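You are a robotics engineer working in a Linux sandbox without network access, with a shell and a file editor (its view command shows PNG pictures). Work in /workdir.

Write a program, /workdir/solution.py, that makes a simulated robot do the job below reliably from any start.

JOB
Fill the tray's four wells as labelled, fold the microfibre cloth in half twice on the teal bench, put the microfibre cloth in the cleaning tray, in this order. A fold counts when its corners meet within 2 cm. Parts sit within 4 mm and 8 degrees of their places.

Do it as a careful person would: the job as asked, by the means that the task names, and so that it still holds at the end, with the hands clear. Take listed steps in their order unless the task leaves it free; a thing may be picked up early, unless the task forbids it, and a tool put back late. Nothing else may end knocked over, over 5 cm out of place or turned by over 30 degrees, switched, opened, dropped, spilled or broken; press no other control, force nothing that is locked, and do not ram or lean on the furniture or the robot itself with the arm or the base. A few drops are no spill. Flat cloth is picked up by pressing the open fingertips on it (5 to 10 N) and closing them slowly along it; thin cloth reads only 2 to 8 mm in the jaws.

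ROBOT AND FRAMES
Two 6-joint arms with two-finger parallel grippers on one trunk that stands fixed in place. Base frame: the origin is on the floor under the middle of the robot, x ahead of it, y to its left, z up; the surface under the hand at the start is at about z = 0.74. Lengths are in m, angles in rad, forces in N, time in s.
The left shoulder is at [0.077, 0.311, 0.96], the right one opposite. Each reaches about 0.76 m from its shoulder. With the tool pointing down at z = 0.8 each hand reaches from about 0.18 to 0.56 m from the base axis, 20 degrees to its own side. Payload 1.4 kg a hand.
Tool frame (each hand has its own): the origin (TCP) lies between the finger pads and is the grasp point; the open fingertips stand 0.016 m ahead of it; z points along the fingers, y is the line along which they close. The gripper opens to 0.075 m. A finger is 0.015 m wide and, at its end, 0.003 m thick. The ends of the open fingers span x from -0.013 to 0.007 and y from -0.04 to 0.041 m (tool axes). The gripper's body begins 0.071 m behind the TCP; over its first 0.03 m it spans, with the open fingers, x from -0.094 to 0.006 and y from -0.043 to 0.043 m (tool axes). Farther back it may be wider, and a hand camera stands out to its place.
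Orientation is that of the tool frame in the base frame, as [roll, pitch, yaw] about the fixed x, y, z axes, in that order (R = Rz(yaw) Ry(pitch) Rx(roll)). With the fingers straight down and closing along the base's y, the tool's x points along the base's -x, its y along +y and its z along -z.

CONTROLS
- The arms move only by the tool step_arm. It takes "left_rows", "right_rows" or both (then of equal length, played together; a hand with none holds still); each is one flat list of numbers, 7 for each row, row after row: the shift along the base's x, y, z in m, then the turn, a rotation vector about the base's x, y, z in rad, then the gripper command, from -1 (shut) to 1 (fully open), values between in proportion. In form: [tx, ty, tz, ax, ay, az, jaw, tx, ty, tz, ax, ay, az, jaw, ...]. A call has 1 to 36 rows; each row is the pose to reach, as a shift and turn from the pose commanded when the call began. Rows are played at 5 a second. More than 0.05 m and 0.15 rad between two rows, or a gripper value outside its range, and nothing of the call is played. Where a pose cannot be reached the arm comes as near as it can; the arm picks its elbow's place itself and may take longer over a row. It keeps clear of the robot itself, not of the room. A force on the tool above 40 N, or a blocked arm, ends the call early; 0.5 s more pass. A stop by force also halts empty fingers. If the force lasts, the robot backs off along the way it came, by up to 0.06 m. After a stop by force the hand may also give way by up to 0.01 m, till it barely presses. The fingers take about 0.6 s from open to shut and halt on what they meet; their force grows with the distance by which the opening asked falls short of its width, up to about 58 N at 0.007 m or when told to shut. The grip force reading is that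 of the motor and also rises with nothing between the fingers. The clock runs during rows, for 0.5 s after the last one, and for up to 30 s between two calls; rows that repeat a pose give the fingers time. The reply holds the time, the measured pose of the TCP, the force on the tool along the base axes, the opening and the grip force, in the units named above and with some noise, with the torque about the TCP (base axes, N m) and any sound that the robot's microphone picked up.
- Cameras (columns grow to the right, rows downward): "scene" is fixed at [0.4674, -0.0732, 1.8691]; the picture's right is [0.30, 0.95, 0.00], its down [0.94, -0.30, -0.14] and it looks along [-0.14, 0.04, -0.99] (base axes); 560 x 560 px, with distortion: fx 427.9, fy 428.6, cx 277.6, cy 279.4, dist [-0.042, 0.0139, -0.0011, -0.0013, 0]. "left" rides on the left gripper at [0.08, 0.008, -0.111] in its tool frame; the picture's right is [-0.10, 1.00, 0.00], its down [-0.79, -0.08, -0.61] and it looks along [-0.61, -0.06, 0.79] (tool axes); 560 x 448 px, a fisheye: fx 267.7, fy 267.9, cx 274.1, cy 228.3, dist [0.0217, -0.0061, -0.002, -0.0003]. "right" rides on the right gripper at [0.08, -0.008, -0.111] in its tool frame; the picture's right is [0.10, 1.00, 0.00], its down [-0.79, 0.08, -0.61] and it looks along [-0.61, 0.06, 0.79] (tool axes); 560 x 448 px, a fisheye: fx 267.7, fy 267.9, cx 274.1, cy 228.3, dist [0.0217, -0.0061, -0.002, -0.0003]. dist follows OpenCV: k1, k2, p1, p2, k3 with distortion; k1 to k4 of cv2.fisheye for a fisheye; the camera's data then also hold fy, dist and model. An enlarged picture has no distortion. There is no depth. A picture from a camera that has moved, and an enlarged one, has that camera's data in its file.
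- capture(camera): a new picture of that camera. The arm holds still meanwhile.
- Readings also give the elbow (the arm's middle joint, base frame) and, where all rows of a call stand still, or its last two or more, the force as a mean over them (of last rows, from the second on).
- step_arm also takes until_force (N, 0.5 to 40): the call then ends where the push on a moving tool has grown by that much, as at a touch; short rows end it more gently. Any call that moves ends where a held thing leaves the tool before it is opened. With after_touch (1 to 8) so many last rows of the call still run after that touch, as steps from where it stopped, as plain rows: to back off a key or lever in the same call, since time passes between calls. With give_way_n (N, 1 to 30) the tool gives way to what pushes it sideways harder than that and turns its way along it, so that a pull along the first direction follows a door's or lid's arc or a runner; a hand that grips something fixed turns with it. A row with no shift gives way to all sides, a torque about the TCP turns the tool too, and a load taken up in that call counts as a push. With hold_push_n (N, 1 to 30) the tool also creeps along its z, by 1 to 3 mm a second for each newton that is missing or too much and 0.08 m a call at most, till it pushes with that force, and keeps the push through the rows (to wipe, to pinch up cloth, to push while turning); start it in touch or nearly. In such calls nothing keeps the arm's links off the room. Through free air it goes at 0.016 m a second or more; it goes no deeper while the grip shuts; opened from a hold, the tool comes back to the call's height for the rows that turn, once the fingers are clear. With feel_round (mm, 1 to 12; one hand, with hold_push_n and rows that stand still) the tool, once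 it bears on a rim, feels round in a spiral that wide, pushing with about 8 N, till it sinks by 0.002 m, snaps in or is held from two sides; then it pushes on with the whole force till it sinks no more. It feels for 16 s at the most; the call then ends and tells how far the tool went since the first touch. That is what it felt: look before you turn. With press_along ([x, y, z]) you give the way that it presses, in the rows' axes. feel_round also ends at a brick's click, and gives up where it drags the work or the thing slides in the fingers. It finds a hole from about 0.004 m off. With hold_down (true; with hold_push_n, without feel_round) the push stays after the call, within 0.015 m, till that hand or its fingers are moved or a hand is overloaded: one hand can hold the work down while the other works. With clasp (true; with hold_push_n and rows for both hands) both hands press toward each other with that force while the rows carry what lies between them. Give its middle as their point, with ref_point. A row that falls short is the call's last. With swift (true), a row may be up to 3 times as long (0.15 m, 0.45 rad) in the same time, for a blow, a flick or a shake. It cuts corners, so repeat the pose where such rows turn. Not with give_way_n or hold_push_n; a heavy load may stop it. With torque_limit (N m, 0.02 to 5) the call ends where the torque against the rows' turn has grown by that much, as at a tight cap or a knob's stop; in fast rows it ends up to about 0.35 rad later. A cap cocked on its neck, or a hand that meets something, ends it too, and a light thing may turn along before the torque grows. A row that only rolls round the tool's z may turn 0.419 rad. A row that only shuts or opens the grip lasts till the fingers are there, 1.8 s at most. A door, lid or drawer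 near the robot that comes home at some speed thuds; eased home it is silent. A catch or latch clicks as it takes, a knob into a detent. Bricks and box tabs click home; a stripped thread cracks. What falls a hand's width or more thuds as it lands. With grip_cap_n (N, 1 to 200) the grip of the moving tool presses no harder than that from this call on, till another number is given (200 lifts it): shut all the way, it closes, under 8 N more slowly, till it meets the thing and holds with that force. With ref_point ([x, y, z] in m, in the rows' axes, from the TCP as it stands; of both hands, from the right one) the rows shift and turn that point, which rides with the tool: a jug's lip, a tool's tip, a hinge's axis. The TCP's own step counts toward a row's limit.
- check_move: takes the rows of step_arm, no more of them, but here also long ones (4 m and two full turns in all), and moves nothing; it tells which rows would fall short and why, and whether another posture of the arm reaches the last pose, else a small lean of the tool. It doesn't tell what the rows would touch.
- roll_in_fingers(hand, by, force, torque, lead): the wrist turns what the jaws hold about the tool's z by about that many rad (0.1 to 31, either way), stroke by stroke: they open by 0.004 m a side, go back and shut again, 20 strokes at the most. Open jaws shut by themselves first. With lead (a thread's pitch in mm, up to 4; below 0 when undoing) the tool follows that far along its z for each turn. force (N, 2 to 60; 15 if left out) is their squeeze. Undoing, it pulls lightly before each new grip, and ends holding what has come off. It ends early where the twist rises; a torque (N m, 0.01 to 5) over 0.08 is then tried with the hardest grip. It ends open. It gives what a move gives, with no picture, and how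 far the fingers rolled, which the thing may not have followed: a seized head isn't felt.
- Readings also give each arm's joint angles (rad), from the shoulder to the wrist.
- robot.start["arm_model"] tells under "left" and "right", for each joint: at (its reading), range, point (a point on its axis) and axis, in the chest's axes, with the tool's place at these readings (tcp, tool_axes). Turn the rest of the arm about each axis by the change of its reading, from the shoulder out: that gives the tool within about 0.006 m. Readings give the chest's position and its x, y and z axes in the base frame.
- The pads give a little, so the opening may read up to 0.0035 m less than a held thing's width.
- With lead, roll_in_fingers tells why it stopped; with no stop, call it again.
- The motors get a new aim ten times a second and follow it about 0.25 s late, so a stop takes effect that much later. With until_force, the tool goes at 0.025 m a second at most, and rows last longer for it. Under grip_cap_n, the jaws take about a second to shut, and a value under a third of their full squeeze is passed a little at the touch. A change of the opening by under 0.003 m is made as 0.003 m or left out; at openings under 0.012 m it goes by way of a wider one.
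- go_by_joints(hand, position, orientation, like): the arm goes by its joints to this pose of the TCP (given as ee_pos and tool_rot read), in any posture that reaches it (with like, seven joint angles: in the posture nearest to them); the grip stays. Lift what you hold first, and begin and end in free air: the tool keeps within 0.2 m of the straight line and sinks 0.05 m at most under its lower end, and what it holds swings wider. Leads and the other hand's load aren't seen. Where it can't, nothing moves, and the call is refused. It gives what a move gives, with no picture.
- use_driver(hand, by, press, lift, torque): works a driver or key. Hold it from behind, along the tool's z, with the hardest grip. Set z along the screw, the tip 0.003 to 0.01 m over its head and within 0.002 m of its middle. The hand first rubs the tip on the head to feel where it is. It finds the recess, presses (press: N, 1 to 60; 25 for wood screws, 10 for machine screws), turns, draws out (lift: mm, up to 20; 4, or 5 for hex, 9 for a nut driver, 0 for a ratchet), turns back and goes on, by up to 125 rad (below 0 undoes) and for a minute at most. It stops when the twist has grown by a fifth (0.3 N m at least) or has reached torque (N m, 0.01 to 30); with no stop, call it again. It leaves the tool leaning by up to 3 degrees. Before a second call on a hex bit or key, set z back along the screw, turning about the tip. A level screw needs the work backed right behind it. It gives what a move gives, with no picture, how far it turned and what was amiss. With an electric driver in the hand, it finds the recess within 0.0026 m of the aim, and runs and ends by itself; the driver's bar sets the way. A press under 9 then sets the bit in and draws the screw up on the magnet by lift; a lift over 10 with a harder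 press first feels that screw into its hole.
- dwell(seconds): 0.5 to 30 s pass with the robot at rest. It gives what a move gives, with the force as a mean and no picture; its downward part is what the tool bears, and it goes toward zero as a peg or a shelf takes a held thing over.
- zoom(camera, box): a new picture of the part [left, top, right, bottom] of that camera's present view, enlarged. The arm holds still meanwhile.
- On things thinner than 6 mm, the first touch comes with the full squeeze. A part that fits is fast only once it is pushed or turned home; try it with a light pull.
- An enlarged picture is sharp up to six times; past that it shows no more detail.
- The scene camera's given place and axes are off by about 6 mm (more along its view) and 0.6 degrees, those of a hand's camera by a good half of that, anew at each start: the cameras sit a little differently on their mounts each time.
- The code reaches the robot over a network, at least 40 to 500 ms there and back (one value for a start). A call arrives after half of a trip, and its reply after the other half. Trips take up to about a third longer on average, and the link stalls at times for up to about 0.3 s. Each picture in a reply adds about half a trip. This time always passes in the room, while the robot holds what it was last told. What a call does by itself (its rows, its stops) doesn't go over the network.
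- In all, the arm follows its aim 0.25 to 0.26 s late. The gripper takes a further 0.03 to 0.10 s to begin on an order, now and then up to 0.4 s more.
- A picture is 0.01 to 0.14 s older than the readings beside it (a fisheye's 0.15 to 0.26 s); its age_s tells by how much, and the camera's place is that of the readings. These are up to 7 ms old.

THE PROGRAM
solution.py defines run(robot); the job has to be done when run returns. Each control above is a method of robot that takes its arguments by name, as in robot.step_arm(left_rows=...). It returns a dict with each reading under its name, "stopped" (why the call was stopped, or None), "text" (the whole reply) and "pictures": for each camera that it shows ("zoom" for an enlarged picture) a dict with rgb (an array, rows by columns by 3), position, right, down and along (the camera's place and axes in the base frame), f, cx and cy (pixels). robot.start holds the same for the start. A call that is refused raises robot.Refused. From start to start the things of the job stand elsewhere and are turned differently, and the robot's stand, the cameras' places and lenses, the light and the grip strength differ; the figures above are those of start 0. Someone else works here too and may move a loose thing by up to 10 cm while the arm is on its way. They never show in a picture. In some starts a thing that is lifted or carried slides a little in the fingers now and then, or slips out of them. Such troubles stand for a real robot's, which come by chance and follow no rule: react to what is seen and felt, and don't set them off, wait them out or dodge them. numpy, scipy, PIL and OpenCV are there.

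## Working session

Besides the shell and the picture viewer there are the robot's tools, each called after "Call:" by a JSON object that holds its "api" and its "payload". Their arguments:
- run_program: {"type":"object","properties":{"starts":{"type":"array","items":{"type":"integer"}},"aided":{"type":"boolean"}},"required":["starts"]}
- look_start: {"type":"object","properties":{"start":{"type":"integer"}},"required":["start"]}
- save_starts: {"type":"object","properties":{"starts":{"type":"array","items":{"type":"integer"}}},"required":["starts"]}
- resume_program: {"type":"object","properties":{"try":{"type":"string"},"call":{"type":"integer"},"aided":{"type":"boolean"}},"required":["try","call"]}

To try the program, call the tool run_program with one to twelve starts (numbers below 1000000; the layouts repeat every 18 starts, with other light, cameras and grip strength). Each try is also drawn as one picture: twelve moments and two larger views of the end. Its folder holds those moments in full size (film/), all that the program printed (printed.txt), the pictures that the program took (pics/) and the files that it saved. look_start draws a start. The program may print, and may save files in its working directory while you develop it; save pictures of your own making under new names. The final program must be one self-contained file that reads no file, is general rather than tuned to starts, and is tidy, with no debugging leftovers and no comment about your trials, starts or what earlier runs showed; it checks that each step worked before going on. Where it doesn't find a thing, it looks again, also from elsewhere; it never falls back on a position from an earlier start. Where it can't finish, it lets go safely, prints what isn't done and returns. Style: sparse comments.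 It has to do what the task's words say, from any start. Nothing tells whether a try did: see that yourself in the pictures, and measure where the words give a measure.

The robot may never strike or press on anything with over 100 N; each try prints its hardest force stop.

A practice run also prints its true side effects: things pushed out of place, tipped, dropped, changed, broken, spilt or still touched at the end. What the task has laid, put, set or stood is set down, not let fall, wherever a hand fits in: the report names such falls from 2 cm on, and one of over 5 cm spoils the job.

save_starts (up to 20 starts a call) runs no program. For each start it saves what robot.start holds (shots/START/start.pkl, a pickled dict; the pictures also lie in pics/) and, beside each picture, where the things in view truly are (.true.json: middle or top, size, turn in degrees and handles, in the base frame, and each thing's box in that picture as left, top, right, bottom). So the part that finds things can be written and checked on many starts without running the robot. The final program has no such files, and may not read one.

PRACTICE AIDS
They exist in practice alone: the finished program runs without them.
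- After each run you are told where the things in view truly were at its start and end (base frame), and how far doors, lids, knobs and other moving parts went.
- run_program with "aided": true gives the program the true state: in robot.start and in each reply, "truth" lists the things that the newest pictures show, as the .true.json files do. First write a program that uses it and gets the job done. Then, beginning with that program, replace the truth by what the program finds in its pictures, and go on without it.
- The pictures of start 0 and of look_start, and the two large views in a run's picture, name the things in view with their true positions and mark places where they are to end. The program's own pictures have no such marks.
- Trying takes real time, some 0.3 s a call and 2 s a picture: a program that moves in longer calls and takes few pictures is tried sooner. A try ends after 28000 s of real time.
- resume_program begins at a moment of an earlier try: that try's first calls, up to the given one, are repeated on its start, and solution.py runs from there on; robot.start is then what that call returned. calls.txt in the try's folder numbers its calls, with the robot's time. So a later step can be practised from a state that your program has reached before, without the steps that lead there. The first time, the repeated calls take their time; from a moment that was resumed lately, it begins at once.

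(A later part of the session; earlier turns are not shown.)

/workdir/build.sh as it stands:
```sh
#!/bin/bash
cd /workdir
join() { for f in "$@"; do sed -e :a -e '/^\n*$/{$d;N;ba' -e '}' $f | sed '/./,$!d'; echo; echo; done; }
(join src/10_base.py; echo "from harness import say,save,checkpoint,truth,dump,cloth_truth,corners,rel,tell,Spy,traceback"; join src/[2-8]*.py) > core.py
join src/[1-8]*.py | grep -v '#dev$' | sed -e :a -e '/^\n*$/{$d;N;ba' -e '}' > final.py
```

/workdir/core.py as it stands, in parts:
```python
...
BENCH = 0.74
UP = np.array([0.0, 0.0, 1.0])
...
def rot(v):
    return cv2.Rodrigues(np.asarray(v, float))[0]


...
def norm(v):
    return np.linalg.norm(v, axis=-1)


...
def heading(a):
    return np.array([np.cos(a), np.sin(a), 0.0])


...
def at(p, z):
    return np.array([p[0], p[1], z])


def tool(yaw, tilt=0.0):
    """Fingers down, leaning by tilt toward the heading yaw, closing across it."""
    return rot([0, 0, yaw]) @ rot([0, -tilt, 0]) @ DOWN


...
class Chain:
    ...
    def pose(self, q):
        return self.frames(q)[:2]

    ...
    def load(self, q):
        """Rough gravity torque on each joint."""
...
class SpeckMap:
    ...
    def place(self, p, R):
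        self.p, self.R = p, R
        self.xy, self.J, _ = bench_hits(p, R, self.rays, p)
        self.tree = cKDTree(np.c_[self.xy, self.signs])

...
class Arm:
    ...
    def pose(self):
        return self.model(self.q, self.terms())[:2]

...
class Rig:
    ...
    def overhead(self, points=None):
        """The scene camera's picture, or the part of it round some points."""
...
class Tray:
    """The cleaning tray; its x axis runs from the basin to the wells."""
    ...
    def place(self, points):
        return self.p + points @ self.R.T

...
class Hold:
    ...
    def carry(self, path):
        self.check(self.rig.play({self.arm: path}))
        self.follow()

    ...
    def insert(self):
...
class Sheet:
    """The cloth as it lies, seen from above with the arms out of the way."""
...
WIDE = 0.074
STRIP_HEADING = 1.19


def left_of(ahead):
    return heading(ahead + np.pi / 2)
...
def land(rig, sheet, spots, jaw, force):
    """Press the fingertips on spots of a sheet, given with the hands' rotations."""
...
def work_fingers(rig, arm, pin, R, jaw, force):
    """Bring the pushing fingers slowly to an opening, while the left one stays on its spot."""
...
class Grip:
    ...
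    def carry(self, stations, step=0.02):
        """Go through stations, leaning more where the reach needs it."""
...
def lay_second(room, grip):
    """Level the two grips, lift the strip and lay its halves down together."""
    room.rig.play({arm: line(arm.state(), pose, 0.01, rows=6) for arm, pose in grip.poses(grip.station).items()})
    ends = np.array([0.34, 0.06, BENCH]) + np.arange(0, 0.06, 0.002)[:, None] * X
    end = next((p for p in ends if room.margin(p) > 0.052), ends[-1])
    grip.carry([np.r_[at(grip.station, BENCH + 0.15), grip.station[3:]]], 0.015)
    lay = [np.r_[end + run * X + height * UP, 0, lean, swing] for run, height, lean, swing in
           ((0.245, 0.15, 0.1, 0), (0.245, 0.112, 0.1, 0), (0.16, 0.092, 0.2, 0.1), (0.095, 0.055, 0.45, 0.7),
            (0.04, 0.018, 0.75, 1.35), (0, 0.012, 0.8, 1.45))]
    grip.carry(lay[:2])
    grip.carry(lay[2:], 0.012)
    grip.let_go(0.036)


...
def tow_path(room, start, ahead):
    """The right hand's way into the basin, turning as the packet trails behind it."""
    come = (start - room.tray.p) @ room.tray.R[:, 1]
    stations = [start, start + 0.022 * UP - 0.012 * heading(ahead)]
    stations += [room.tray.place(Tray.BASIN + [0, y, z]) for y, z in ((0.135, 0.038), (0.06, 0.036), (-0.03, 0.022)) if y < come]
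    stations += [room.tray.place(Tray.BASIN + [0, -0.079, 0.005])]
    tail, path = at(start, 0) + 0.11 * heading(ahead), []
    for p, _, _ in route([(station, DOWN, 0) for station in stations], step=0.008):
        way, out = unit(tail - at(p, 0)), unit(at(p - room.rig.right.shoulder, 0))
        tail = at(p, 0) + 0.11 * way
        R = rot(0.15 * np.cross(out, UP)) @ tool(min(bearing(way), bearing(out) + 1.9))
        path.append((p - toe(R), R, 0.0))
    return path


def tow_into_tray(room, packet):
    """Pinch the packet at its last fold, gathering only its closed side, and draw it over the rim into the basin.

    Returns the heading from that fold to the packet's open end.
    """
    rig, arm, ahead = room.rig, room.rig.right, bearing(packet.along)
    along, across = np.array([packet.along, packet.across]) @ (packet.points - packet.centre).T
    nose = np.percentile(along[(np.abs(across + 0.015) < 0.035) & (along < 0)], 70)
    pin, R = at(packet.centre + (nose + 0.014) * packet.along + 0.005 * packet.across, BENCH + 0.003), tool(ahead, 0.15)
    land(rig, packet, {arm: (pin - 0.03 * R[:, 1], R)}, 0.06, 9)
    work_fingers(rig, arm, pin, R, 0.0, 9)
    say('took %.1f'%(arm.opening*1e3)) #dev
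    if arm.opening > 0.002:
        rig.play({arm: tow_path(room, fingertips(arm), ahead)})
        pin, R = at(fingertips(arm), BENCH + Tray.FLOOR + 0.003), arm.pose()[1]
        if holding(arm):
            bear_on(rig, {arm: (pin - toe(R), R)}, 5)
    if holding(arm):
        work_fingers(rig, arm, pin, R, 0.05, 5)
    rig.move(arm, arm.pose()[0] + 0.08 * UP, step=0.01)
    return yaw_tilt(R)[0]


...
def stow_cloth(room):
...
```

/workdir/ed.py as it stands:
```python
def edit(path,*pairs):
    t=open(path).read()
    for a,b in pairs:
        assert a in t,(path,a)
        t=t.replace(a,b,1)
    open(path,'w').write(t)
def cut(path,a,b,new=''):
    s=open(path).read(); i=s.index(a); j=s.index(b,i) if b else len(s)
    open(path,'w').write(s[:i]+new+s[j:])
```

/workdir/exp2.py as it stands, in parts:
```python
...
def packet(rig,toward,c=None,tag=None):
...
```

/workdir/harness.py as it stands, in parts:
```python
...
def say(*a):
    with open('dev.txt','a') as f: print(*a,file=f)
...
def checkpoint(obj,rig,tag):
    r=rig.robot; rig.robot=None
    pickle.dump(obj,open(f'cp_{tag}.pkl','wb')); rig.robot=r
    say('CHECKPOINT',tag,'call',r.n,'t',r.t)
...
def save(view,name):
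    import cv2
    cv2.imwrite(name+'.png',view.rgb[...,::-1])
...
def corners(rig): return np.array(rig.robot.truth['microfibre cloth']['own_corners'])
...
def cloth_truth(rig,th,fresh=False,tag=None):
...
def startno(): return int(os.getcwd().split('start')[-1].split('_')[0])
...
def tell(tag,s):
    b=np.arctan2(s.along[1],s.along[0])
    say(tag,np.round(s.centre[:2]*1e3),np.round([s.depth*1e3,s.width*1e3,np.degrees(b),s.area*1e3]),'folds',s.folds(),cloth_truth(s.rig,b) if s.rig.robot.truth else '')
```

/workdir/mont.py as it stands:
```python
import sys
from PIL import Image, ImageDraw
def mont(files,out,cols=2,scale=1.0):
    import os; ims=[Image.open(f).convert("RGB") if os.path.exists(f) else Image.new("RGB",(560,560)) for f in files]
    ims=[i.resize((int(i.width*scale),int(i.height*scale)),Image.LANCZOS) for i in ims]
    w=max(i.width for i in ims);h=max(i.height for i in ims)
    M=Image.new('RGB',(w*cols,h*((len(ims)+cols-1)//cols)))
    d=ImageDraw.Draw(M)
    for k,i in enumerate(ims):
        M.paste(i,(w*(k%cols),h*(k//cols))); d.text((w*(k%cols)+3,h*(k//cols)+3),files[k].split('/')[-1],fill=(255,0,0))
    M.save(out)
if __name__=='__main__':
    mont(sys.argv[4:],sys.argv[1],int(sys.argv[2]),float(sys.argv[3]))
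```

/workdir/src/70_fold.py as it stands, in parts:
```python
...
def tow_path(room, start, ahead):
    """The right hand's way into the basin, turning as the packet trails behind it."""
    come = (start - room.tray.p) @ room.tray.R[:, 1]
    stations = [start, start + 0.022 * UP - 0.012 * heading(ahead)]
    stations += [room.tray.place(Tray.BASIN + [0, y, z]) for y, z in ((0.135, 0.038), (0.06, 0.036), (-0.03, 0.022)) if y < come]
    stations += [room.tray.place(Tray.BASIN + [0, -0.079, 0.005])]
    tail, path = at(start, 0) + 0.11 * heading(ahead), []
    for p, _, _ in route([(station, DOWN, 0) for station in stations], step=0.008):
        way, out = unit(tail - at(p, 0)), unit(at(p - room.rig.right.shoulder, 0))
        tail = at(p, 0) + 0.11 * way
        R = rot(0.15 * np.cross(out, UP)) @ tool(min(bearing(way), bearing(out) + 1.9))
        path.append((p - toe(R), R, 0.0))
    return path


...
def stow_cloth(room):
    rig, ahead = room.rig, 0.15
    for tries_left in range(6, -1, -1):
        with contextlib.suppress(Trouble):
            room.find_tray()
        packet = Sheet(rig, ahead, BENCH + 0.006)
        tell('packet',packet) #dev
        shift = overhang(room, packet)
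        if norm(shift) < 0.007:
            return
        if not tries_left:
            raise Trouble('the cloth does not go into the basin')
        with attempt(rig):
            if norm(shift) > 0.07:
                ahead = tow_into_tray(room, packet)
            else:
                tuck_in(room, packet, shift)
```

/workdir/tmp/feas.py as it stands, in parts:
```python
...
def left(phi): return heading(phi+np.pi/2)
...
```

```bash
cd /workdir && sed -n '/^class Rig/,$p' src/30_arm.py
```

```text
class Rig:
    """The robot, moved and read in true poses."""

    def __init__(self, robot):
        self.robot = robot
        self.left, self.right = self.arms = [Arm(name, robot.start) for name in ('left', 'right')]
        self.scene = View(robot.start['pictures']['scene'])
        self.map = SpeckMap(self.scene)
        self.calibrated = False

    @staticmethod
    def _steps(aims):
        """Rows of joint aims, split until each is short enough for the robot."""
        def split(a, b):
            for arm in aims:
                (p0, R0), (p1, R1) = arm.chain.pose(a[arm][0]), arm.chain.pose(b[arm][0])
                if norm(p1 - p0) > 0.047 or norm(rotvec(R1 @ R0.T)) > 0.143:
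                    middle = {arm: ((a[arm][0] + b[arm][0]) / 2, b[arm][1]) for arm in aims}
                    return split(a, middle) + split(middle, b)
            return [b]

        steps = [{arm: (arm.aim, arm.jaw) for arm in aims}]
        for i in range(max(len(a) for a in aims.values())):
            steps += split(steps[-1], {arm: a[min(i, len(a) - 1)] for arm, a in aims.items()})
        return steps[1:]

    @staticmethod
    def _rows(steps):
        rows = {}
        for arm in steps[0]:
            p0, R0 = arm.chain.pose(arm.aim)
            turn, values = np.zeros(3), []
            for aim, jaw in (step[arm] for step in steps):
                p, R = arm.chain.pose(aim)
                short = rotvec(R @ R0.T)
                turn = min(short, short - 2 * np.pi * unit(short), key=lambda way: norm(way - turn))
                values += [*(p - p0), *turn, np.clip(2 * jaw / OPEN - 1, -1, 1)]
            rows[arm.name + '_rows'] = [float(v) for v in values]
        return rows

    def send(self, aims, free=True, **options):
        """Play joint aims; returns why the robot stopped, if it did."""
        steps = self._steps(aims)
        for chunk in np.array_split(np.array(steps), -(-len(steps) // 36)):
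            try:
                reply = self.robot.step_arm(**self._rows(chunk), **options)
            except self.robot.Refused as refusal:
                raise Trouble(f'a move was refused ({refusal})')
            stop = reply['stopped']
            short = dict(re.findall(r'(left|right) hand out of reach[^:]*: rows? (\d+)', reply['text']))
            for arm in self.arms:
                before = arm.q
                arm.read(reply)
                if arm in aims and short and not stop:
                    arm.aim, arm.jaw = chunk[min(map(int, short.values())) - 1][arm]
                    if arm.name in short:
                        arm.aim = arm.q + arm.droop + np.clip(arm.aim - arm.q - arm.droop, -arm.friction, arm.friction)
                elif arm in aims:
                    self._track(arm, before, [step[arm] for step in chunk], stop, free and not options)
                elif stop and 'measured one' in stop and f'{arm.name} hand' in stop:
                    arm.aim = arm.q.copy()
            if stop or short:
                return stop or 'out of reach'
        held_back = [arm for arm in aims if free and arm.lag() > 0.035]
        if held_back:
            self.relax(*held_back)
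            return 'it met something'
        return None

    @staticmethod
    def _track(arm, before, steps, stop, free):
        """Keep account of the commanded joints and of how far the arm droops below them."""
        start, (arm.aim, arm.jaw) = arm.aim, steps[-1]
        if stop and "row's line" in stop:
            here = arm.chain.pose(arm.q)[0]
            ends = [start] + [step[0] for step in steps]
            dense = [a + (b - a) * s for a, b in zip(ends, ends[1:]) for s in np.linspace(0, 1, 10)]
            arm.aim = min(dense, key=lambda q: norm(arm.chain.pose(q)[0] - here))
        elif stop:
            arm.aim = arm.q.copy()
        elif free and arm.lag() < 0.035:
            lag = arm.aim - arm.q - arm.droop
            last_step = steps[-1][0] - ([start] + [s[0] for s in steps if np.any(s[0] != steps[-1][0])])[-1]
            led = (np.abs(arm.q - before) > 0.003) & (lag * last_step > 0) & (np.abs(lag) > 0.4 * arm.friction)
            change = np.where(led | (np.abs(lag) > arm.friction), 0.7 * (lag - np.sign(lag) * arm.friction), 0)
            arm.droop = np.clip(arm.droop + np.clip(change, -0.015, 0.015), -0.05, 0.05)
        if stop:
            arm.jaw = arm.opening if steps[-1][1] > arm.opening else max(steps[-1][1], 0.0)

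    def allows(self, arm, path):
        """Whether the robot finds a swing to a path's start, and the path, within reach and clear of its body."""
        q, steps = None, []
        for p, R, jaw in path:
            q = arm.joints(p, R, q)
            if q is None:
                return False
            steps += [{arm: (aim, jaw)} for aim in ([q] if steps else np.linspace(arm.aim, q, 8)[1:])]
        try:
            return 'fall short' not in self.robot.check_move(**self._rows(steps))['text']
        except self.robot.Refused:
            return True

    def play(self, paths, rest=1, **options):
        aims = {}
        for arm, path in paths.items():
            before = path[-2] if len(path) > 1 else arm.state()
            ease = [line(before, path[-1], 1, 1, 10)[i] for i in (5, 8, 9)]
            far = norm(path[-1][0] - before[0]) > 0.008 or norm(rotvec(path[-1][1] @ before[1].T)) > 0.03
            aims[arm] = arm.aims(path[:-1] + ease if far else path)
        count = max(len(a) for a in aims.values()) + rest
        return self.send({arm: a + a[-1:] * (count - len(a)) for arm, a in aims.items()}, **options)

    def move(self, arm, p=None, R=None, jaw=None, step=0.025, **options):
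        now = arm.state()
        goal = [a if b is None else b for a, b in zip(now, (p, R, jaw))]
        return self.play({arm: line(now, goal, step)}, **options)

    def settle(self, goals, within=0.0007, tries=5):
        """Nudge hands onto their poses."""
        for _ in range(tries):
            off = {arm: goal for arm, goal in goals.items() if norm((arm.pose()[0] - goal[0]) * [1, 1, 0.4]) > within
                   or norm(rotvec(goal[1] @ arm.pose()[1].T)) > 0.02 + 5 * within}
            if not off or self.send({arm: [(arm.nudge(*goal[:2]), arm.jaw)] * 2 for arm, goal in off.items()}):
                return

    def relax(self, *arms):
        """Stop pushing."""
        self.send({arm: [(arm.aim + (arm.q + arm.droop - arm.aim) * s, arm.jaw) for s in (0.5, 1, 1)] for arm in arms},
                  free=False)

    def feel_friction(self):
        """Rock all joints to find how far each lags its aim."""
        lags = []
        for way in (1, -1):
            self.send({arm: [(arm.aim + way * (2 * arm.friction + 0.04 * s), arm.jaw) for s in (0, 0.5, 0.8, 0.95, 1, 1)]
                       for arm in self.arms}, free=False)
            lags.append([arm.aim - arm.q for arm in self.arms])
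        for arm, ahead, back in zip(self.arms, *lags):
            arm.friction, arm.droop = np.clip((ahead - back) / 2, 0.5 * FRICTION, 2 * FRICTION), (ahead + back) / 2

    def swing(self, goals):
        """Go by the joints through free air."""
        aims = {}
        for arm, (p, R, jaw) in goals.items():
            q = arm.joints(p, R)
            if q is None:
                raise OutOfReach(f'the {arm.name} hand cannot reach {np.round(p, 2)}')
            q = q + arm.droop + np.sign(q - arm.q) * arm.friction
            n = max(2, int(np.abs(q - arm.aim).max() / 0.085) + 2)
            shares = np.sin(np.linspace(0, np.pi / 2, n + 1)[1:]) * 0.5 + np.arange(1, n + 1) / n * 0.5
            aims[arm] = [(arm.aim + (q - arm.aim) * s, jaw) for s in (*shares, 1, 1)]
        return self.send(aims)

    def grip(self, jaws, rows=3, rest=2, **options):
        return self.send({arm: [(arm.aim, arm.jaw + (jaw - arm.jaw) * min(1, k / rows)) for k in range(1, rows + rest + 1)]
                          for arm, jaw in jaws.items()}, **options)

    def overhead(self, points=None):
        """The scene camera's picture, or the part of it round some points."""
        if points is None:
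            view = View(self.robot.capture(camera='scene')['pictures']['scene'])
        else:
            view = View(self.robot.zoom(camera='scene', box=self.scene.box(points))['pictures']['zoom'])
        view.p, view.R = self.map.p, self.map.R
        return view

    def look(self, arm, points=None, learn=True):
        """A hand camera's picture, whole (which can also refine the arm's model) or round some points."""
        if points is None:
            view = View(self.robot.capture(camera=arm.name)['pictures'][arm.name])
        else:
            box = arm.view_from(*arm.pose()).box(points)
            view = View(self.robot.zoom(camera=arm.name, box=box)['pictures']['zoom'])
        view.p, view.R = arm.camera(*arm.pose())
        if points is None and learn:
            spread = (0.004, 0.015) if len(arm.fixes) > 2 else (0.006, 0.06)
            found = self.map.locate(view, arm.pose()[0], *spread)
            if found:
                arm.fixes.append(dict(q=arm.q, terms=arm.terms(), pose=found[0], C=found[1], follows=found[2],
                                      pivot=arm.pose()[0]))
                del arm.fixes[14:-30]
                self.fit([arm])
                view.p, view.R = arm.camera(*arm.pose())
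        view.hand = (*arm.pose(), arm.opening)
        return view

    def fit(self, arms):
        """Fit the arms' errors to their fixes; until calibrated, the scene camera's pose too."""
        size = len(ERROR_MEAN)
        spread = np.r_[np.tile(ERROR_SPREAD, len(arms)), SCENE_SPREAD * (1e-4 if self.calibrated else 1)]
        scene = np.zeros(6)
        for _ in range(2 if self.calibrated else 4):
            H = np.diag(spread ** -2.0)
            g = -H @ np.concatenate([arm.errors - ERROR_MEAN for arm in arms] + [scene])
            for i, arm in enumerate(arms):
                for fix in arm.fixes:
                    miss, J = arm.misfit(fix)
                    miss = miss + fix['follows'] @ scene
                    A = np.zeros((6, len(spread)))
                    A[:, i * size:(i + 1) * size], A[:, -6:] = J, -fix['follows']
                    W = np.linalg.inv(fix['C'] + WOBBLE)
                    if self.calibrated:
                        W /= max(1.0, miss @ W @ miss / 15)
                    H, g = H + A.T @ W @ A, g + A.T @ W @ miss
            step = np.linalg.solve(H, g)
            for i, arm in enumerate(arms):
                arm.adopt(arm.errors + step[i * size:(i + 1) * size])
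            scene = scene + step[-6:]
        return scene

    def park(self, *arms, elsewhere=False):
        """Take arms out of the scene camera's way."""
        x, y, z, yaw = (0.02, 0.58, 1.05, 1.7) if elsewhere else (0.13, 0.57, 1.0, 1.2)
        goals = {arm: (np.array([x, y * arm.side, z]), tool(yaw * arm.side, 0.3), arm.jaw) for arm in arms}
        goals = {arm: goal for arm, goal in goals.items() if norm(arm.pose()[0] - goal[0]) > 0.06}
        if goals:
            self.rise(*goals)
            for _ in range(3):
                stop = self.swing(goals)
                if not stop:
                    break
                for arm in goals:
                    arm.aim = arm.q.copy()
                    arm.droop *= stop != 'it met something'
                self.send({arm: [(arm.aim - [0.3, 0, 0, 0, 0, 0] * np.array(s), arm.jaw) for s in (0.3, 0.6, 1)] for arm in goals})

    def rise(self, *arms, height=0.93):
        """Lift hands straight up, drawing in and leaning out as far as the reach needs."""
        paths = {}
        for arm in arms:
            path = [arm.state()]
            while path[-1][0][2] < height - 0.005:
                p, R, jaw = path[-1]
                out = unit(at(p - arm.shoulder, 0))
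                ways = [(p + 0.02 * UP - pull * out, rot(lean * np.cross(out, UP)) @ R, jaw)
                        for pull, lean in ((0, 0), (0, 0.04), (0.01, 0.06), (0.025, 0.08), (-0.01, -0.06))]
                way = next((w for w in ways if arm.joints(w[0], w[1]) is not None), None)
                if way is None:
                    break
                path.append(way)
            if len(path) > 1:
                paths[arm] = path[1:]
        if paths:
            self.play(paths, rest=0)

    def survey(self):
        """Add the bench's specks within reach to the map."""
        self.scene = whole = self.overhead()
        bench = teal(whole.rgb)
        half = 0.21 * whole.f[0] / (whole.p[2] - BENCH)
        pixels = np.argwhere(bench)[::37, ::-1]
        places = whole.ground(pixels)
        pixels = pixels[(places[:, 0] < 0.9) & (np.abs(places[:, 1]) < 0.58)]
        total = len(pixels)
        while len(pixels) > 0.04 * total:
            centres = np.clip(pixels[::7], half, np.array(bench.shape[::-1]) - 1 - half)
            covered = np.abs(pixels[None] - centres[:, None]).max(2) < half - 2
            best = covered.sum(1).argmax()
            if not covered[best].any():
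                break
            box = [int(v) for v in np.r_[centres[best] - half, centres[best] + half]]
            self.map.add(View(self.robot.zoom(camera='scene', box=box)['pictures']['zoom']))
            pixels = pixels[~covered[best]]

    def calibrate(self):
        """Find the arms' joint errors, the cameras' seats and the scene camera's true pose."""
        self.park(*self.arms)
        self.survey()
        seats = {arm: [] for arm in self.arms}
        stations = [(0.40, 0.33, 0.93, -0.5, 0.25), (0.55, 0.27, 0.92, 0.1, 0.55), (0.47, 0.15, 0.91, 0.5, 0.35),
                    (0.44, 0.17, 0.90, -0.9, 0.15), (0.34, 0.19, 0.91, 0.0, 0.05), (0.50, 0.20, 0.90, -0.2, 0.35),
                    (0.48, 0.28, 0.91, -0.7, 0.35), (0.38, 0.22, 0.92, 0.3, 0.2)]
        for n, (x, y, z, yaw, tilt) in enumerate(stations):
            if n >= 5 and all(len(arm.fixes) >= 4 and len(seats[arm]) >= 2 for arm in self.arms):
                break
            self.swing({arm: (np.array([x, y * arm.side, z]), tool(yaw * arm.side, tilt), OPEN) for arm in self.arms})
            if n == 0:
                self.feel_friction()
            for arm in self.arms:
                self.look(arm)
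                if len(seats[arm]) < 3:
                    p, R = arm.pose()
                    seat = finger_shift(self.look(arm, p + np.array([[0, 0.052, TIP], [0, -0.052, TIP]]) @ R.T), arm.mount)
                    if seat is not None:
                        seats[arm].append(seat)
        for arm in self.arms:
            if len(arm.fixes) < 3:
                raise Trouble(f'the {arm.name} camera does not find the bench')
            if seats[arm]:
                seat = np.median(seats[arm], axis=0)
                arm.mount = arm.mount[0] + seat[:3], rot(seat[3:]) @ arm.mount[1]
        scene = self.fit(self.arms)
        self.map.place(*moved(self.map.p, self.map.R, scene, self.map.p))
        self.scene.p, self.scene.R = self.map.p, self.map.R
        for arm in self.arms:
            for fix in arm.fixes:
                fix['pose'] = moved(*fix['pose'], fix['follows'] @ scene, fix['pivot'])
        self.calibrated = True
```

```bash
cd /workdir && sed -n '/def strain/,/^    def [a-z]*(/p' src/30_arm.py | head -20; cp -r src src_bak165 && python - <<'E'
from ed import *
edit('src/70_fold.py',
("""           ((0.245, 0.15, 0.1, 0), (0.245, 0.112, 0.1, 0), (0.16, 0.092, 0.2, 0.1), (0.095, 0.055, 0.45, 0.7),
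            (0.04, 0.018, 0.75, 1.35), (0, 0.012, 0.8, 1.45))]
    grip.carry(lay[:2])
""","""           LAY]
    grip.carry(lay[:2])
    if room.rig.robot.truth: cloth_truth(room.rig,0,True); p,R=room.rig.left.pose(); say('hang',np.round((corners(room.rig)-p-R@[0.008,0,0.001])*1e3).astype(int).T.tolist(),np.round((corners(room.rig)[:,2]-BENCH)*1e3)) #dev
"""),
("STRIP_HEADING = 1.19\n","""STRIP_HEADING = 1.19
LAY = [(0.245, 0.15, 0.1, 0), (0.245, 0.112, 0.1, 0), (0.225, 0.092, 0.1, 0), (0.19, 0.08, 0.15, 0), (0.1, 0.075, 0.25, 0.2),
       (0.05, 0.045, 0.5, 0.75), (0.015, 0.02, 0.75, 1.3), (0, 0.012, 0.8, 1.45)]
"""),
("""    pin, R = at(packet.centre + (nose + 0.014) * packet.along + 0.005 * packet.across, BENCH + 0.003), tool(ahead, 0.15)
    land(rig, packet, {arm: (pin - 0.03 * R[:, 1], R)}, 0.06, 9)
""","""    side = across[along < nose + 0.03].min()
    pin = at(packet.centre + (nose + 0.012) * packet.along + (side + WIDE - 0.007) * packet.across, BENCH + 0.003)
    R = rot(0.05 * packet.along) @ tool(ahead, 0.15)
    land(rig, packet, {arm: (pin - WIDE / 2 * R[:, 1], R)}, WIDE, 9)
"""),
("[0, -0.079, 0.005]","[0, -0.084, 0.005]"),
("""    say('took %.1f'%(arm.opening*1e3)) #dev
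""","""    say('took %.1f'%(arm.opening*1e3),rig.robot.truth and cloth_truth(rig,ahead,True,'took')) #dev
"""),
("work_fingers(rig, arm, pin, R, 0.05, 5)","work_fingers(rig, arm, pin, R, 0.064, 5)"),
)
E
./build.sh; python - <<'E'
import sys; sys.path.insert(0,'/workdir')
from core import *
R=rot(0.05*X)@tool(0,0.15); print(R[:,1])
E
cat > solution.py <<'E'
import sys; sys.path.insert(0,'/workdir')
from core import *
from harness import *
@guarded
def run(robot):
    room,strip,grip=load(robot,{369:'157',383:'158',384:'158',388:'158'}.get(startno(),'162'),'g2')
    lay_second(room,grip)
    s=Sheet(room.rig); tell('END',s); save(room.rig.overhead(s.frame),'e'); checkpoint(room,room.rig,'f2')
    stow_cloth(room)
    s=Sheet(room.rig); save(room.rig.overhead(s.frame),'t')
E
```

```text
    def strain(self, force, spot=np.zeros(3)):
        """The lead of the joints that makes a spot of the tool push with this force."""
        p, R, points, axes = self.chain.frames(self.q)
        return np.cross(axes, p + R @ spot - points) @ force / STIFFNESS

    def aims(self, path):
[0.     0.9988 0.05  ]
```

Call:
{"api": "resume_program", "payload": {"try": "158_start384", "call": 110, "aided": true}}

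```text
start 384: the program ran to its end; ended at 430 s after 107 calls; force stops 0; side effects: ct blower on the floor; ct bottle on the floor; ct bottle was dropped, not set down; ct blower was dropped, not set down; picture: runs/166_start384/film.png
truly, at the start (base frame, m): air blower middle [0.38, 0.306, 0.792], turned -129.0 degrees; screen cleaner middle [0.459, 0.304, 0.794], turned 128.0 degrees; dust brush middle [0.71, 0.327, 0.781], turned -9.0 degrees; swab tube middle [0.42, 0.187, 0.779], turned -81.0 degrees; microfibre cloth middle [0.552, 0.0, 0.742], its own corners [[0.376, 0.137, 0.741], [0.412, -0.174, 0.741], [0.728, -0.134, 0.741], [0.69, 0.169, 0.741]], 99% lying open; teal bench top [0.648, -0.325, 0.74], turned -90.0 degrees; tray top [0.463, -0.315, 0.744], turned -90.0 degrees; cleaning tray middle [0.5, -0.315, 0.754], turned -90.0 degrees
truly, at the end (base frame, m): dust brush middle [0.71, 0.327, 0.781], turned -9.0 degrees; swab tube middle [0.409, 0.259, 0.749], turned -160.0 degrees; microfibre cloth middle [0.444, -0.327, 0.752], its own corners [[0.389, -0.236, 0.747], [0.382, -0.244, 0.748], [0.373, -0.255, 0.749], [0.392, -0.243, 0.745]], 21% lying open; teal bench top [0.648, -0.325, 0.74], turned -90.0 degrees; tray top [0.463, -0.315, 0.744], turned -90.0 degrees; bridge bar middle [0.364, -0.715, 0.745], turned -90.0 degrees; white phone middle [0.433, -0.59, 0.745], turned -90.0 degrees; thumb nut middle [0.42, -0.715, 0.747], turned 0.0 degrees
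```

```bash
cd /workdir; cut -c1-200 runs/166_start384/dev.txt; python mont.py tmp/m.png 3 0.7 runs/166_start384/{e,took,t}.png
```

```text
hang [[5, 42, 43, -22], [35, 38, 38, 31], [-151, -123, -120, -139]] [11. 39. 42. 23.]
END [385.  74.] [159. 140.   8.  23.] folds 2 max 26 pairs 15  9 along [ 5 -1  4 -9] across [ 6 -8  0  3] up [ 3 22 24  1] mid [450 151]
CHECKPOINT f2 call 12 t 245.9
packet [387.  74.] [159. 139.   8.  22.] folds 2 max 26 pairs 15  9 along [ 5 -1  4 -9] across [ 6 -8  0  3] up [ 3 22 24  1] mid [450 151]
extent [-164.  309.] [ 14. 472.]
took 7.9 max 16 pairs 15  7 along [10  1 -6 -6] across [-1  2  3 -3] up [2 4 6 1] mid [441 153]
packet [ 437. -331.] [156. 118.  74.  20.] folds 2 max 25 pairs  8 14 along [ 11   0 -14   3] across [-2  3  5 -6] up [7 8 9 5] mid [ 384 -247]
extent [ -96. -106.] [54. 78.]
packet [ 440. -330.] [155. 122.  77.  20.] folds 2 max 24 pairs  7 14 along [ 10   0 -14   3] across [-2  3  6 -6] up [7 8 9 5] mid [ 384 -246]
extent [ -96. -106.] [54. 79.]
packet [ 440. -329.] [153. 125.  78.  20.] folds 2 max 24 pairs  7 14 along [ 10   0 -14   3] across [-3  3  6 -6] up [7 8 9 5] mid [ 384 -246]
extent [ -96. -107.] [54. 79.]
packet [ 438. -330.] [155. 123.  78.  20.] folds 2 max 24 pairs  8 13 along [ 10   0 -12   3] across [-3  2  9 -8] up [7 8 9 5] mid [ 384 -245]
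extent [ -96. -107.] [54. 79.]
packet [ 439. -330.] [157. 120.  77.  20.] folds 2 max 24 pairs  7 14 along [  9   0 -13   3] across [-3  2  8 -7] up [7 8 9 5] mid [ 384 -244]
extent [ -96. -106.] [54. 79.]
packet [ 439. -328.] [154. 121.  76.  20.] folds 2 max 24 pairs  7 14 along [  9   0 -13   3] across [-3  2  8 -7] up [7 8 9 5] mid [ 384 -244]
extent [ -96. -106.] [54. 80.]
Traceback (most recent call last):
  File "/workdir/harness.py", line 52, in run
    try: f(robot)
         ~^^^^^^^
  File "solution.py", line 9, in run
    stow_cloth(room)
    ~~~~~~~~~~^^^^^^
  File "/workdir/core.py", line 2324, in stow_cloth
    raise Trouble('the cloth does not go into the basin')
core.Trouble: the cloth does not go into the basin
```

View /workdir/tmp/m.png

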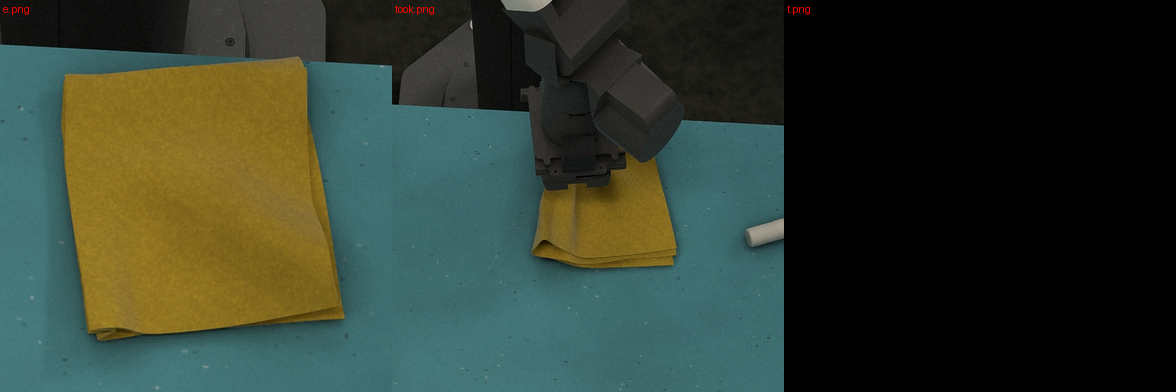

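```bash
cd /workdir && python - <<'E'
from ed import *
edit('src/70_fold.py',
("""    stations = [start, start + 0.022 * UP - 0.012 * heading(ahead)]
    stations += [room.tray.place(Tray.BASIN + [0, y, z]) for y, z in ((0.135, 0.038), (0.06, 0.036), (-0.03, 0.022)) if y < come]
    stations += [room.tray.place(Tray.BASIN + [0, -0.084, 0.005])]
""","""    stations = [start, start + 0.022 * UP - 0.012 * heading(ahead)]
    stations += [room.tray.place(Tray.BASIN + offset) for offset in TOW if offset[1] < come]
"""),
("LAY = [","TOW = [(0, 0.135, 0.075), (0, 0.02, 0.075), (0, -0.04, 0.04), (0, -0.08, 0.005)]\nLAY = ["),
("""        if norm(shift) < 0.007:
            return
        if not tries_left:""","""        if norm(shift) < 0.02:
            return
        if not tries_left:"""),
)
E
./build.sh
```

```text
(no output)
```

Call:
{"api": "resume_program", "payload": {"try": "158_start384", "call": 110, "aided": true}}

```text
start 384: the program ran to its end; ended at 329 s after 53 calls; force stops 0; side effects: ct blower on the floor; ct bottle on the floor; ct bottle was dropped, not set down; ct blower was dropped, not set down; picture: runs/167_start384/film.png
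truly, at the start (base frame, m): air blower middle [0.38, 0.306, 0.792], turned -129.0 degrees; screen cleaner middle [0.459, 0.304, 0.794], turned 128.0 degrees; dust brush middle [0.71, 0.327, 0.781], turned -9.0 degrees; swab tube middle [0.42, 0.187, 0.779], turned -81.0 degrees; microfibre cloth middle [0.552, 0.0, 0.742], its own corners [[0.376, 0.137, 0.741], [0.412, -0.174, 0.741], [0.728, -0.134, 0.741], [0.69, 0.169, 0.741]], 99% lying open; teal bench top [0.648, -0.325, 0.74], turned -90.0 degrees; tray top [0.463, -0.315, 0.744], turned -90.0 degrees; cleaning tray middle [0.5, -0.315, 0.754], turned -90.0 degrees
truly, at the end (base frame, m): dust brush middle [0.71, 0.327, 0.781], turned -9.0 degrees; swab tube middle [0.409, 0.259, 0.749], turned -160.0 degrees; microfibre cloth middle [0.45, -0.322, 0.756], its own corners [[0.374, -0.255, 0.745], [0.374, -0.249, 0.745], [0.375, -0.247, 0.746], [0.405, -0.265, 0.745]], 19% lying open; teal bench top [0.648, -0.325, 0.74], turned -90.0 degrees; tray top [0.463, -0.315, 0.744], turned -90.0 degrees; bridge bar middle [0.364, -0.715, 0.745], turned -90.0 degrees; white phone middle [0.433, -0.59, 0.745], turned -90.0 degrees; thumb nut middle [0.42, -0.715, 0.747], turned 0.0 degrees
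```

Call:
{"api": "resume_program", "payload": {"try": "158_start388", "call": 93, "aided": true}}

```text
start 388: the program ran to its end; ended at 270 s after 41 calls; force stops 0; side effects: ct bottle on the floor; picture: runs/168_start388/film.png
truly, at the start (base frame, m): air blower middle [0.205, 0.399, 0.792], turned -126.0 degrees; screen cleaner middle [0.426, 0.351, 0.794], turned -79.0 degrees; dust brush middle [0.328, 0.337, 0.781], turned 8.0 degrees; swab tube middle [0.248, 0.232, 0.779], turned -112.0 degrees; microfibre cloth middle [0.441, 0.057, 0.742], its own corners [[0.249, 0.17, 0.741], [0.324, -0.133, 0.741], [0.633, -0.053, 0.741], [0.557, 0.242, 0.741]], 99% lying open; teal bench top [0.498, -0.275, 0.74], turned -90.0 degrees; tray top [0.313, -0.265, 0.744], turned -90.0 degrees; cleaning tray middle [0.35, -0.265, 0.754], turned -90.0 degrees
truly, at the end (base frame, m): air blower middle [0.205, 0.399, 0.792], turned -126.0 degrees; screen cleaner middle [0.579, 1.312, 0.018], turned 9.0 degrees; dust brush middle [0.359, 0.418, 0.753], turned -25.0 degrees; swab tube middle [0.214, 0.218, 0.749], turned -68.0 degrees; microfibre cloth middle [0.303, -0.275, 0.753], its own corners [[0.293, -0.171, 0.747], [0.279, -0.174, 0.748], [0.273, -0.183, 0.749], [0.281, -0.18, 0.745]], 23% lying open; teal bench top [0.498, -0.275, 0.74], turned -90.0 degrees; tray top [0.313, -0.265, 0.744], turned -90.0 degrees; bridge bar middle [0.214, -0.665, 0.745], turned -90.0 degrees; white phone middle [0.283, -0.54, 0.745], turned -90.0 degrees; thumb nut middle [0.27, -0.665, 0.747], turned 0.0 degrees; thumb nut middle [0.328, -0.665, 0.747], turned 0.0 degrees; pressure plate middle [0.283, -0.79, 0.748], turned -90.0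 degrees; green pad middle [0.423, -0.5, 0.744], turned 0.0 degrees
```

Call:
{"api": "resume_program", "payload": {"try": "157_start369", "call": 111, "aided": true}}

```text
start 369: the program ran to its end; ended at 341 s after 41 calls; force stops 0; side effects: ct blower on the floor; ct bottle on the floor; ct brush on the floor; picture: runs/169_start369/film.png
truly, at the start (base frame, m): air blower middle [0.417, 0.229, 0.792], turned 77.0 degrees; screen cleaner middle [0.47, 0.336, 0.794], turned 44.0 degrees; dust brush middle [0.492, 0.4, 0.781], turned -166.0 degrees; swab tube middle [0.318, 0.214, 0.779], turned -98.0 degrees; microfibre cloth middle [0.496, 0.052, 0.742], its own corners [[0.309, 0.174, 0.741], [0.371, -0.133, 0.741], [0.683, -0.066, 0.741], [0.62, 0.232, 0.741]], 99% lying open; teal bench top [0.598, -0.275, 0.74], turned -90.0 degrees; tray top [0.413, -0.265, 0.744], turned -90.0 degrees; cleaning tray middle [0.45, -0.265, 0.754], turned -90.0 degrees
truly, at the end (base frame, m): air blower middle [0.211, 0.837, 0.021], turned -151.0 degrees; screen cleaner middle [0.345, 0.551, 0.018], turned 157.0 degrees; dust brush middle [0.497, 0.657, 0.013], turned -73.0 degrees; swab tube middle [0.402, 0.432, 0.749], turned 62.0 degrees; microfibre cloth middle [0.408, -0.285, 0.754], its own corners [[0.397, -0.179, 0.745], [0.383, -0.185, 0.746], [0.381, -0.186, 0.747], [0.393, -0.199, 0.745]], 22% lying open; teal bench top [0.598, -0.275, 0.74], turned -90.0 degrees; tray top [0.413, -0.265, 0.744], turned -90.0 degrees; bridge bar middle [0.314, -0.665, 0.745], turned -90.0 degrees; thumb nut middle [0.37, -0.665, 0.747], turned 0.0 degrees; white phone middle [0.383, -0.54, 0.745], turned -90.0 degrees; thumb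 nut middle [0.428, -0.665, 0.747], turned 0.0 degrees; pressure plate middle [0.383, -0.79, 0.748], turned -90.0 degrees
```

```bash
cd /workdir; for d in runs/16[789]_*; do echo "# $d"; grep -v CHECKP $d/dev.txt | cut -c1-200; done; python mont.py tmp/m.png 3 0.7 runs/16[789]_*/e.png runs/16[789]_*/t.png
```

```text
# runs/167_start384
hang [[3, 46, 46, -24], [32, 34, 36, 29], [-152, -124, -121, -140]] [10. 38. 41. 22.]
END [385.  71.] [161. 140.   7.  24.] folds 2 max 29 pairs 18 11 along [  2   4  11 -16] across [ 1  1 -7  5] up [1 2 5 1] mid [456 150]
packet [386.  70.] [159. 141.   7.  23.] folds 2 max 29 pairs 18 11 along [  2   4  11 -16] across [ 1  1 -7  4] up [1 2 5 1] mid [456 150]
extent [-163.  309.] [ 13. 466.]
took 8.3 max 27 pairs 18  9 along [  2   5   9 -16] across [ 2  1 -7  3] up [1 2 5 1] mid [447 150]
packet [ 437. -326.] [123. 131.  76.  17.] folds 2 max 30 pairs 30  3 along [-3  1  0  2] across [  8   8   6 -22] up [5 6 9 5] mid [ 385 -262]
extent [ -91. -111.] [46. 56.]
packet [ 438. -313.] [126. 131.  76.  19.] folds 2 max 35 pairs 32  2 along [-3  3  5 -5] across [  8   9   8 -25] up [5 5 6 5] mid [ 382 -254]
extent [ -92. -102.] [47. 70.]
# runs/168_start388
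hang [[-5, 47, 64, -19], [19, 27, 28, 19], [-156, -123, -116, -146]] [ 5. 38. 45. 15.]
END [361.  72.] [160. 156.  20.  26.] folds 2 max 26 pairs 26  2 along [ 11   2   3 -16] across [-9  6  8 -5] up [1 1 2 1] mid [408 166]
packet [361.  73.] [159. 155.  20.  25.] folds 2 max 26 pairs 26  2 along [ 11   2   3 -16] across [-9  6  8 -5] up [1 1 2 1] mid [408 166]
extent [-52. 238.] [149. 441.]
took 6.4 max 26 pairs 26  1 along [ 11   2   3 -16] across [-8  6  7 -5] up [1 1 2 1] mid [402 164]
packet [ 307. -284.] [155. 140.  57.  23.] folds 2 max 23 pairs 15 10 along [ 11   1 -10  -3] across [-6  4  4 -1] up [7 8 9 5] mid [ 282 -177]
extent [-100. -120.] [90. 93.]
# runs/169_start369
hang [[-20, 7, 43, -26], [25, 30, 36, 18], [-153, -125, -122, -142]] [ 9. 37. 40. 20.]
END [380.  66.] [157. 149.   9.  25.] folds 2 max 31 pairs 26  2 along [  6   6   8 -20] across [-7  7  7 -7] up [1 1 2 1] mid [444 140]
packet [380.  65.] [158. 149.   9.  25.] folds 2 max 31 pairs 26  2 along [  7   6   8 -20] across [-7  7  7 -7] up [1 1 2 1] mid [444 140]
extent [-127.  249.] [ 55. 413.]
took 4.2 max 28 pairs 25  1 along [  8   5   5 -18] across [-7  7  8 -8] up [1 1 2 1] mid [438 137]
packet [ 411. -294.] [142. 126.  53.  21.] folds 2 max 20 pairs 20  2 along [12 -2 -4 -7] across [ -2   6   7 -11] up [5 6 7 5] mid [ 388 -187]
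extent [ -88. -116.] [84. 86.]
```

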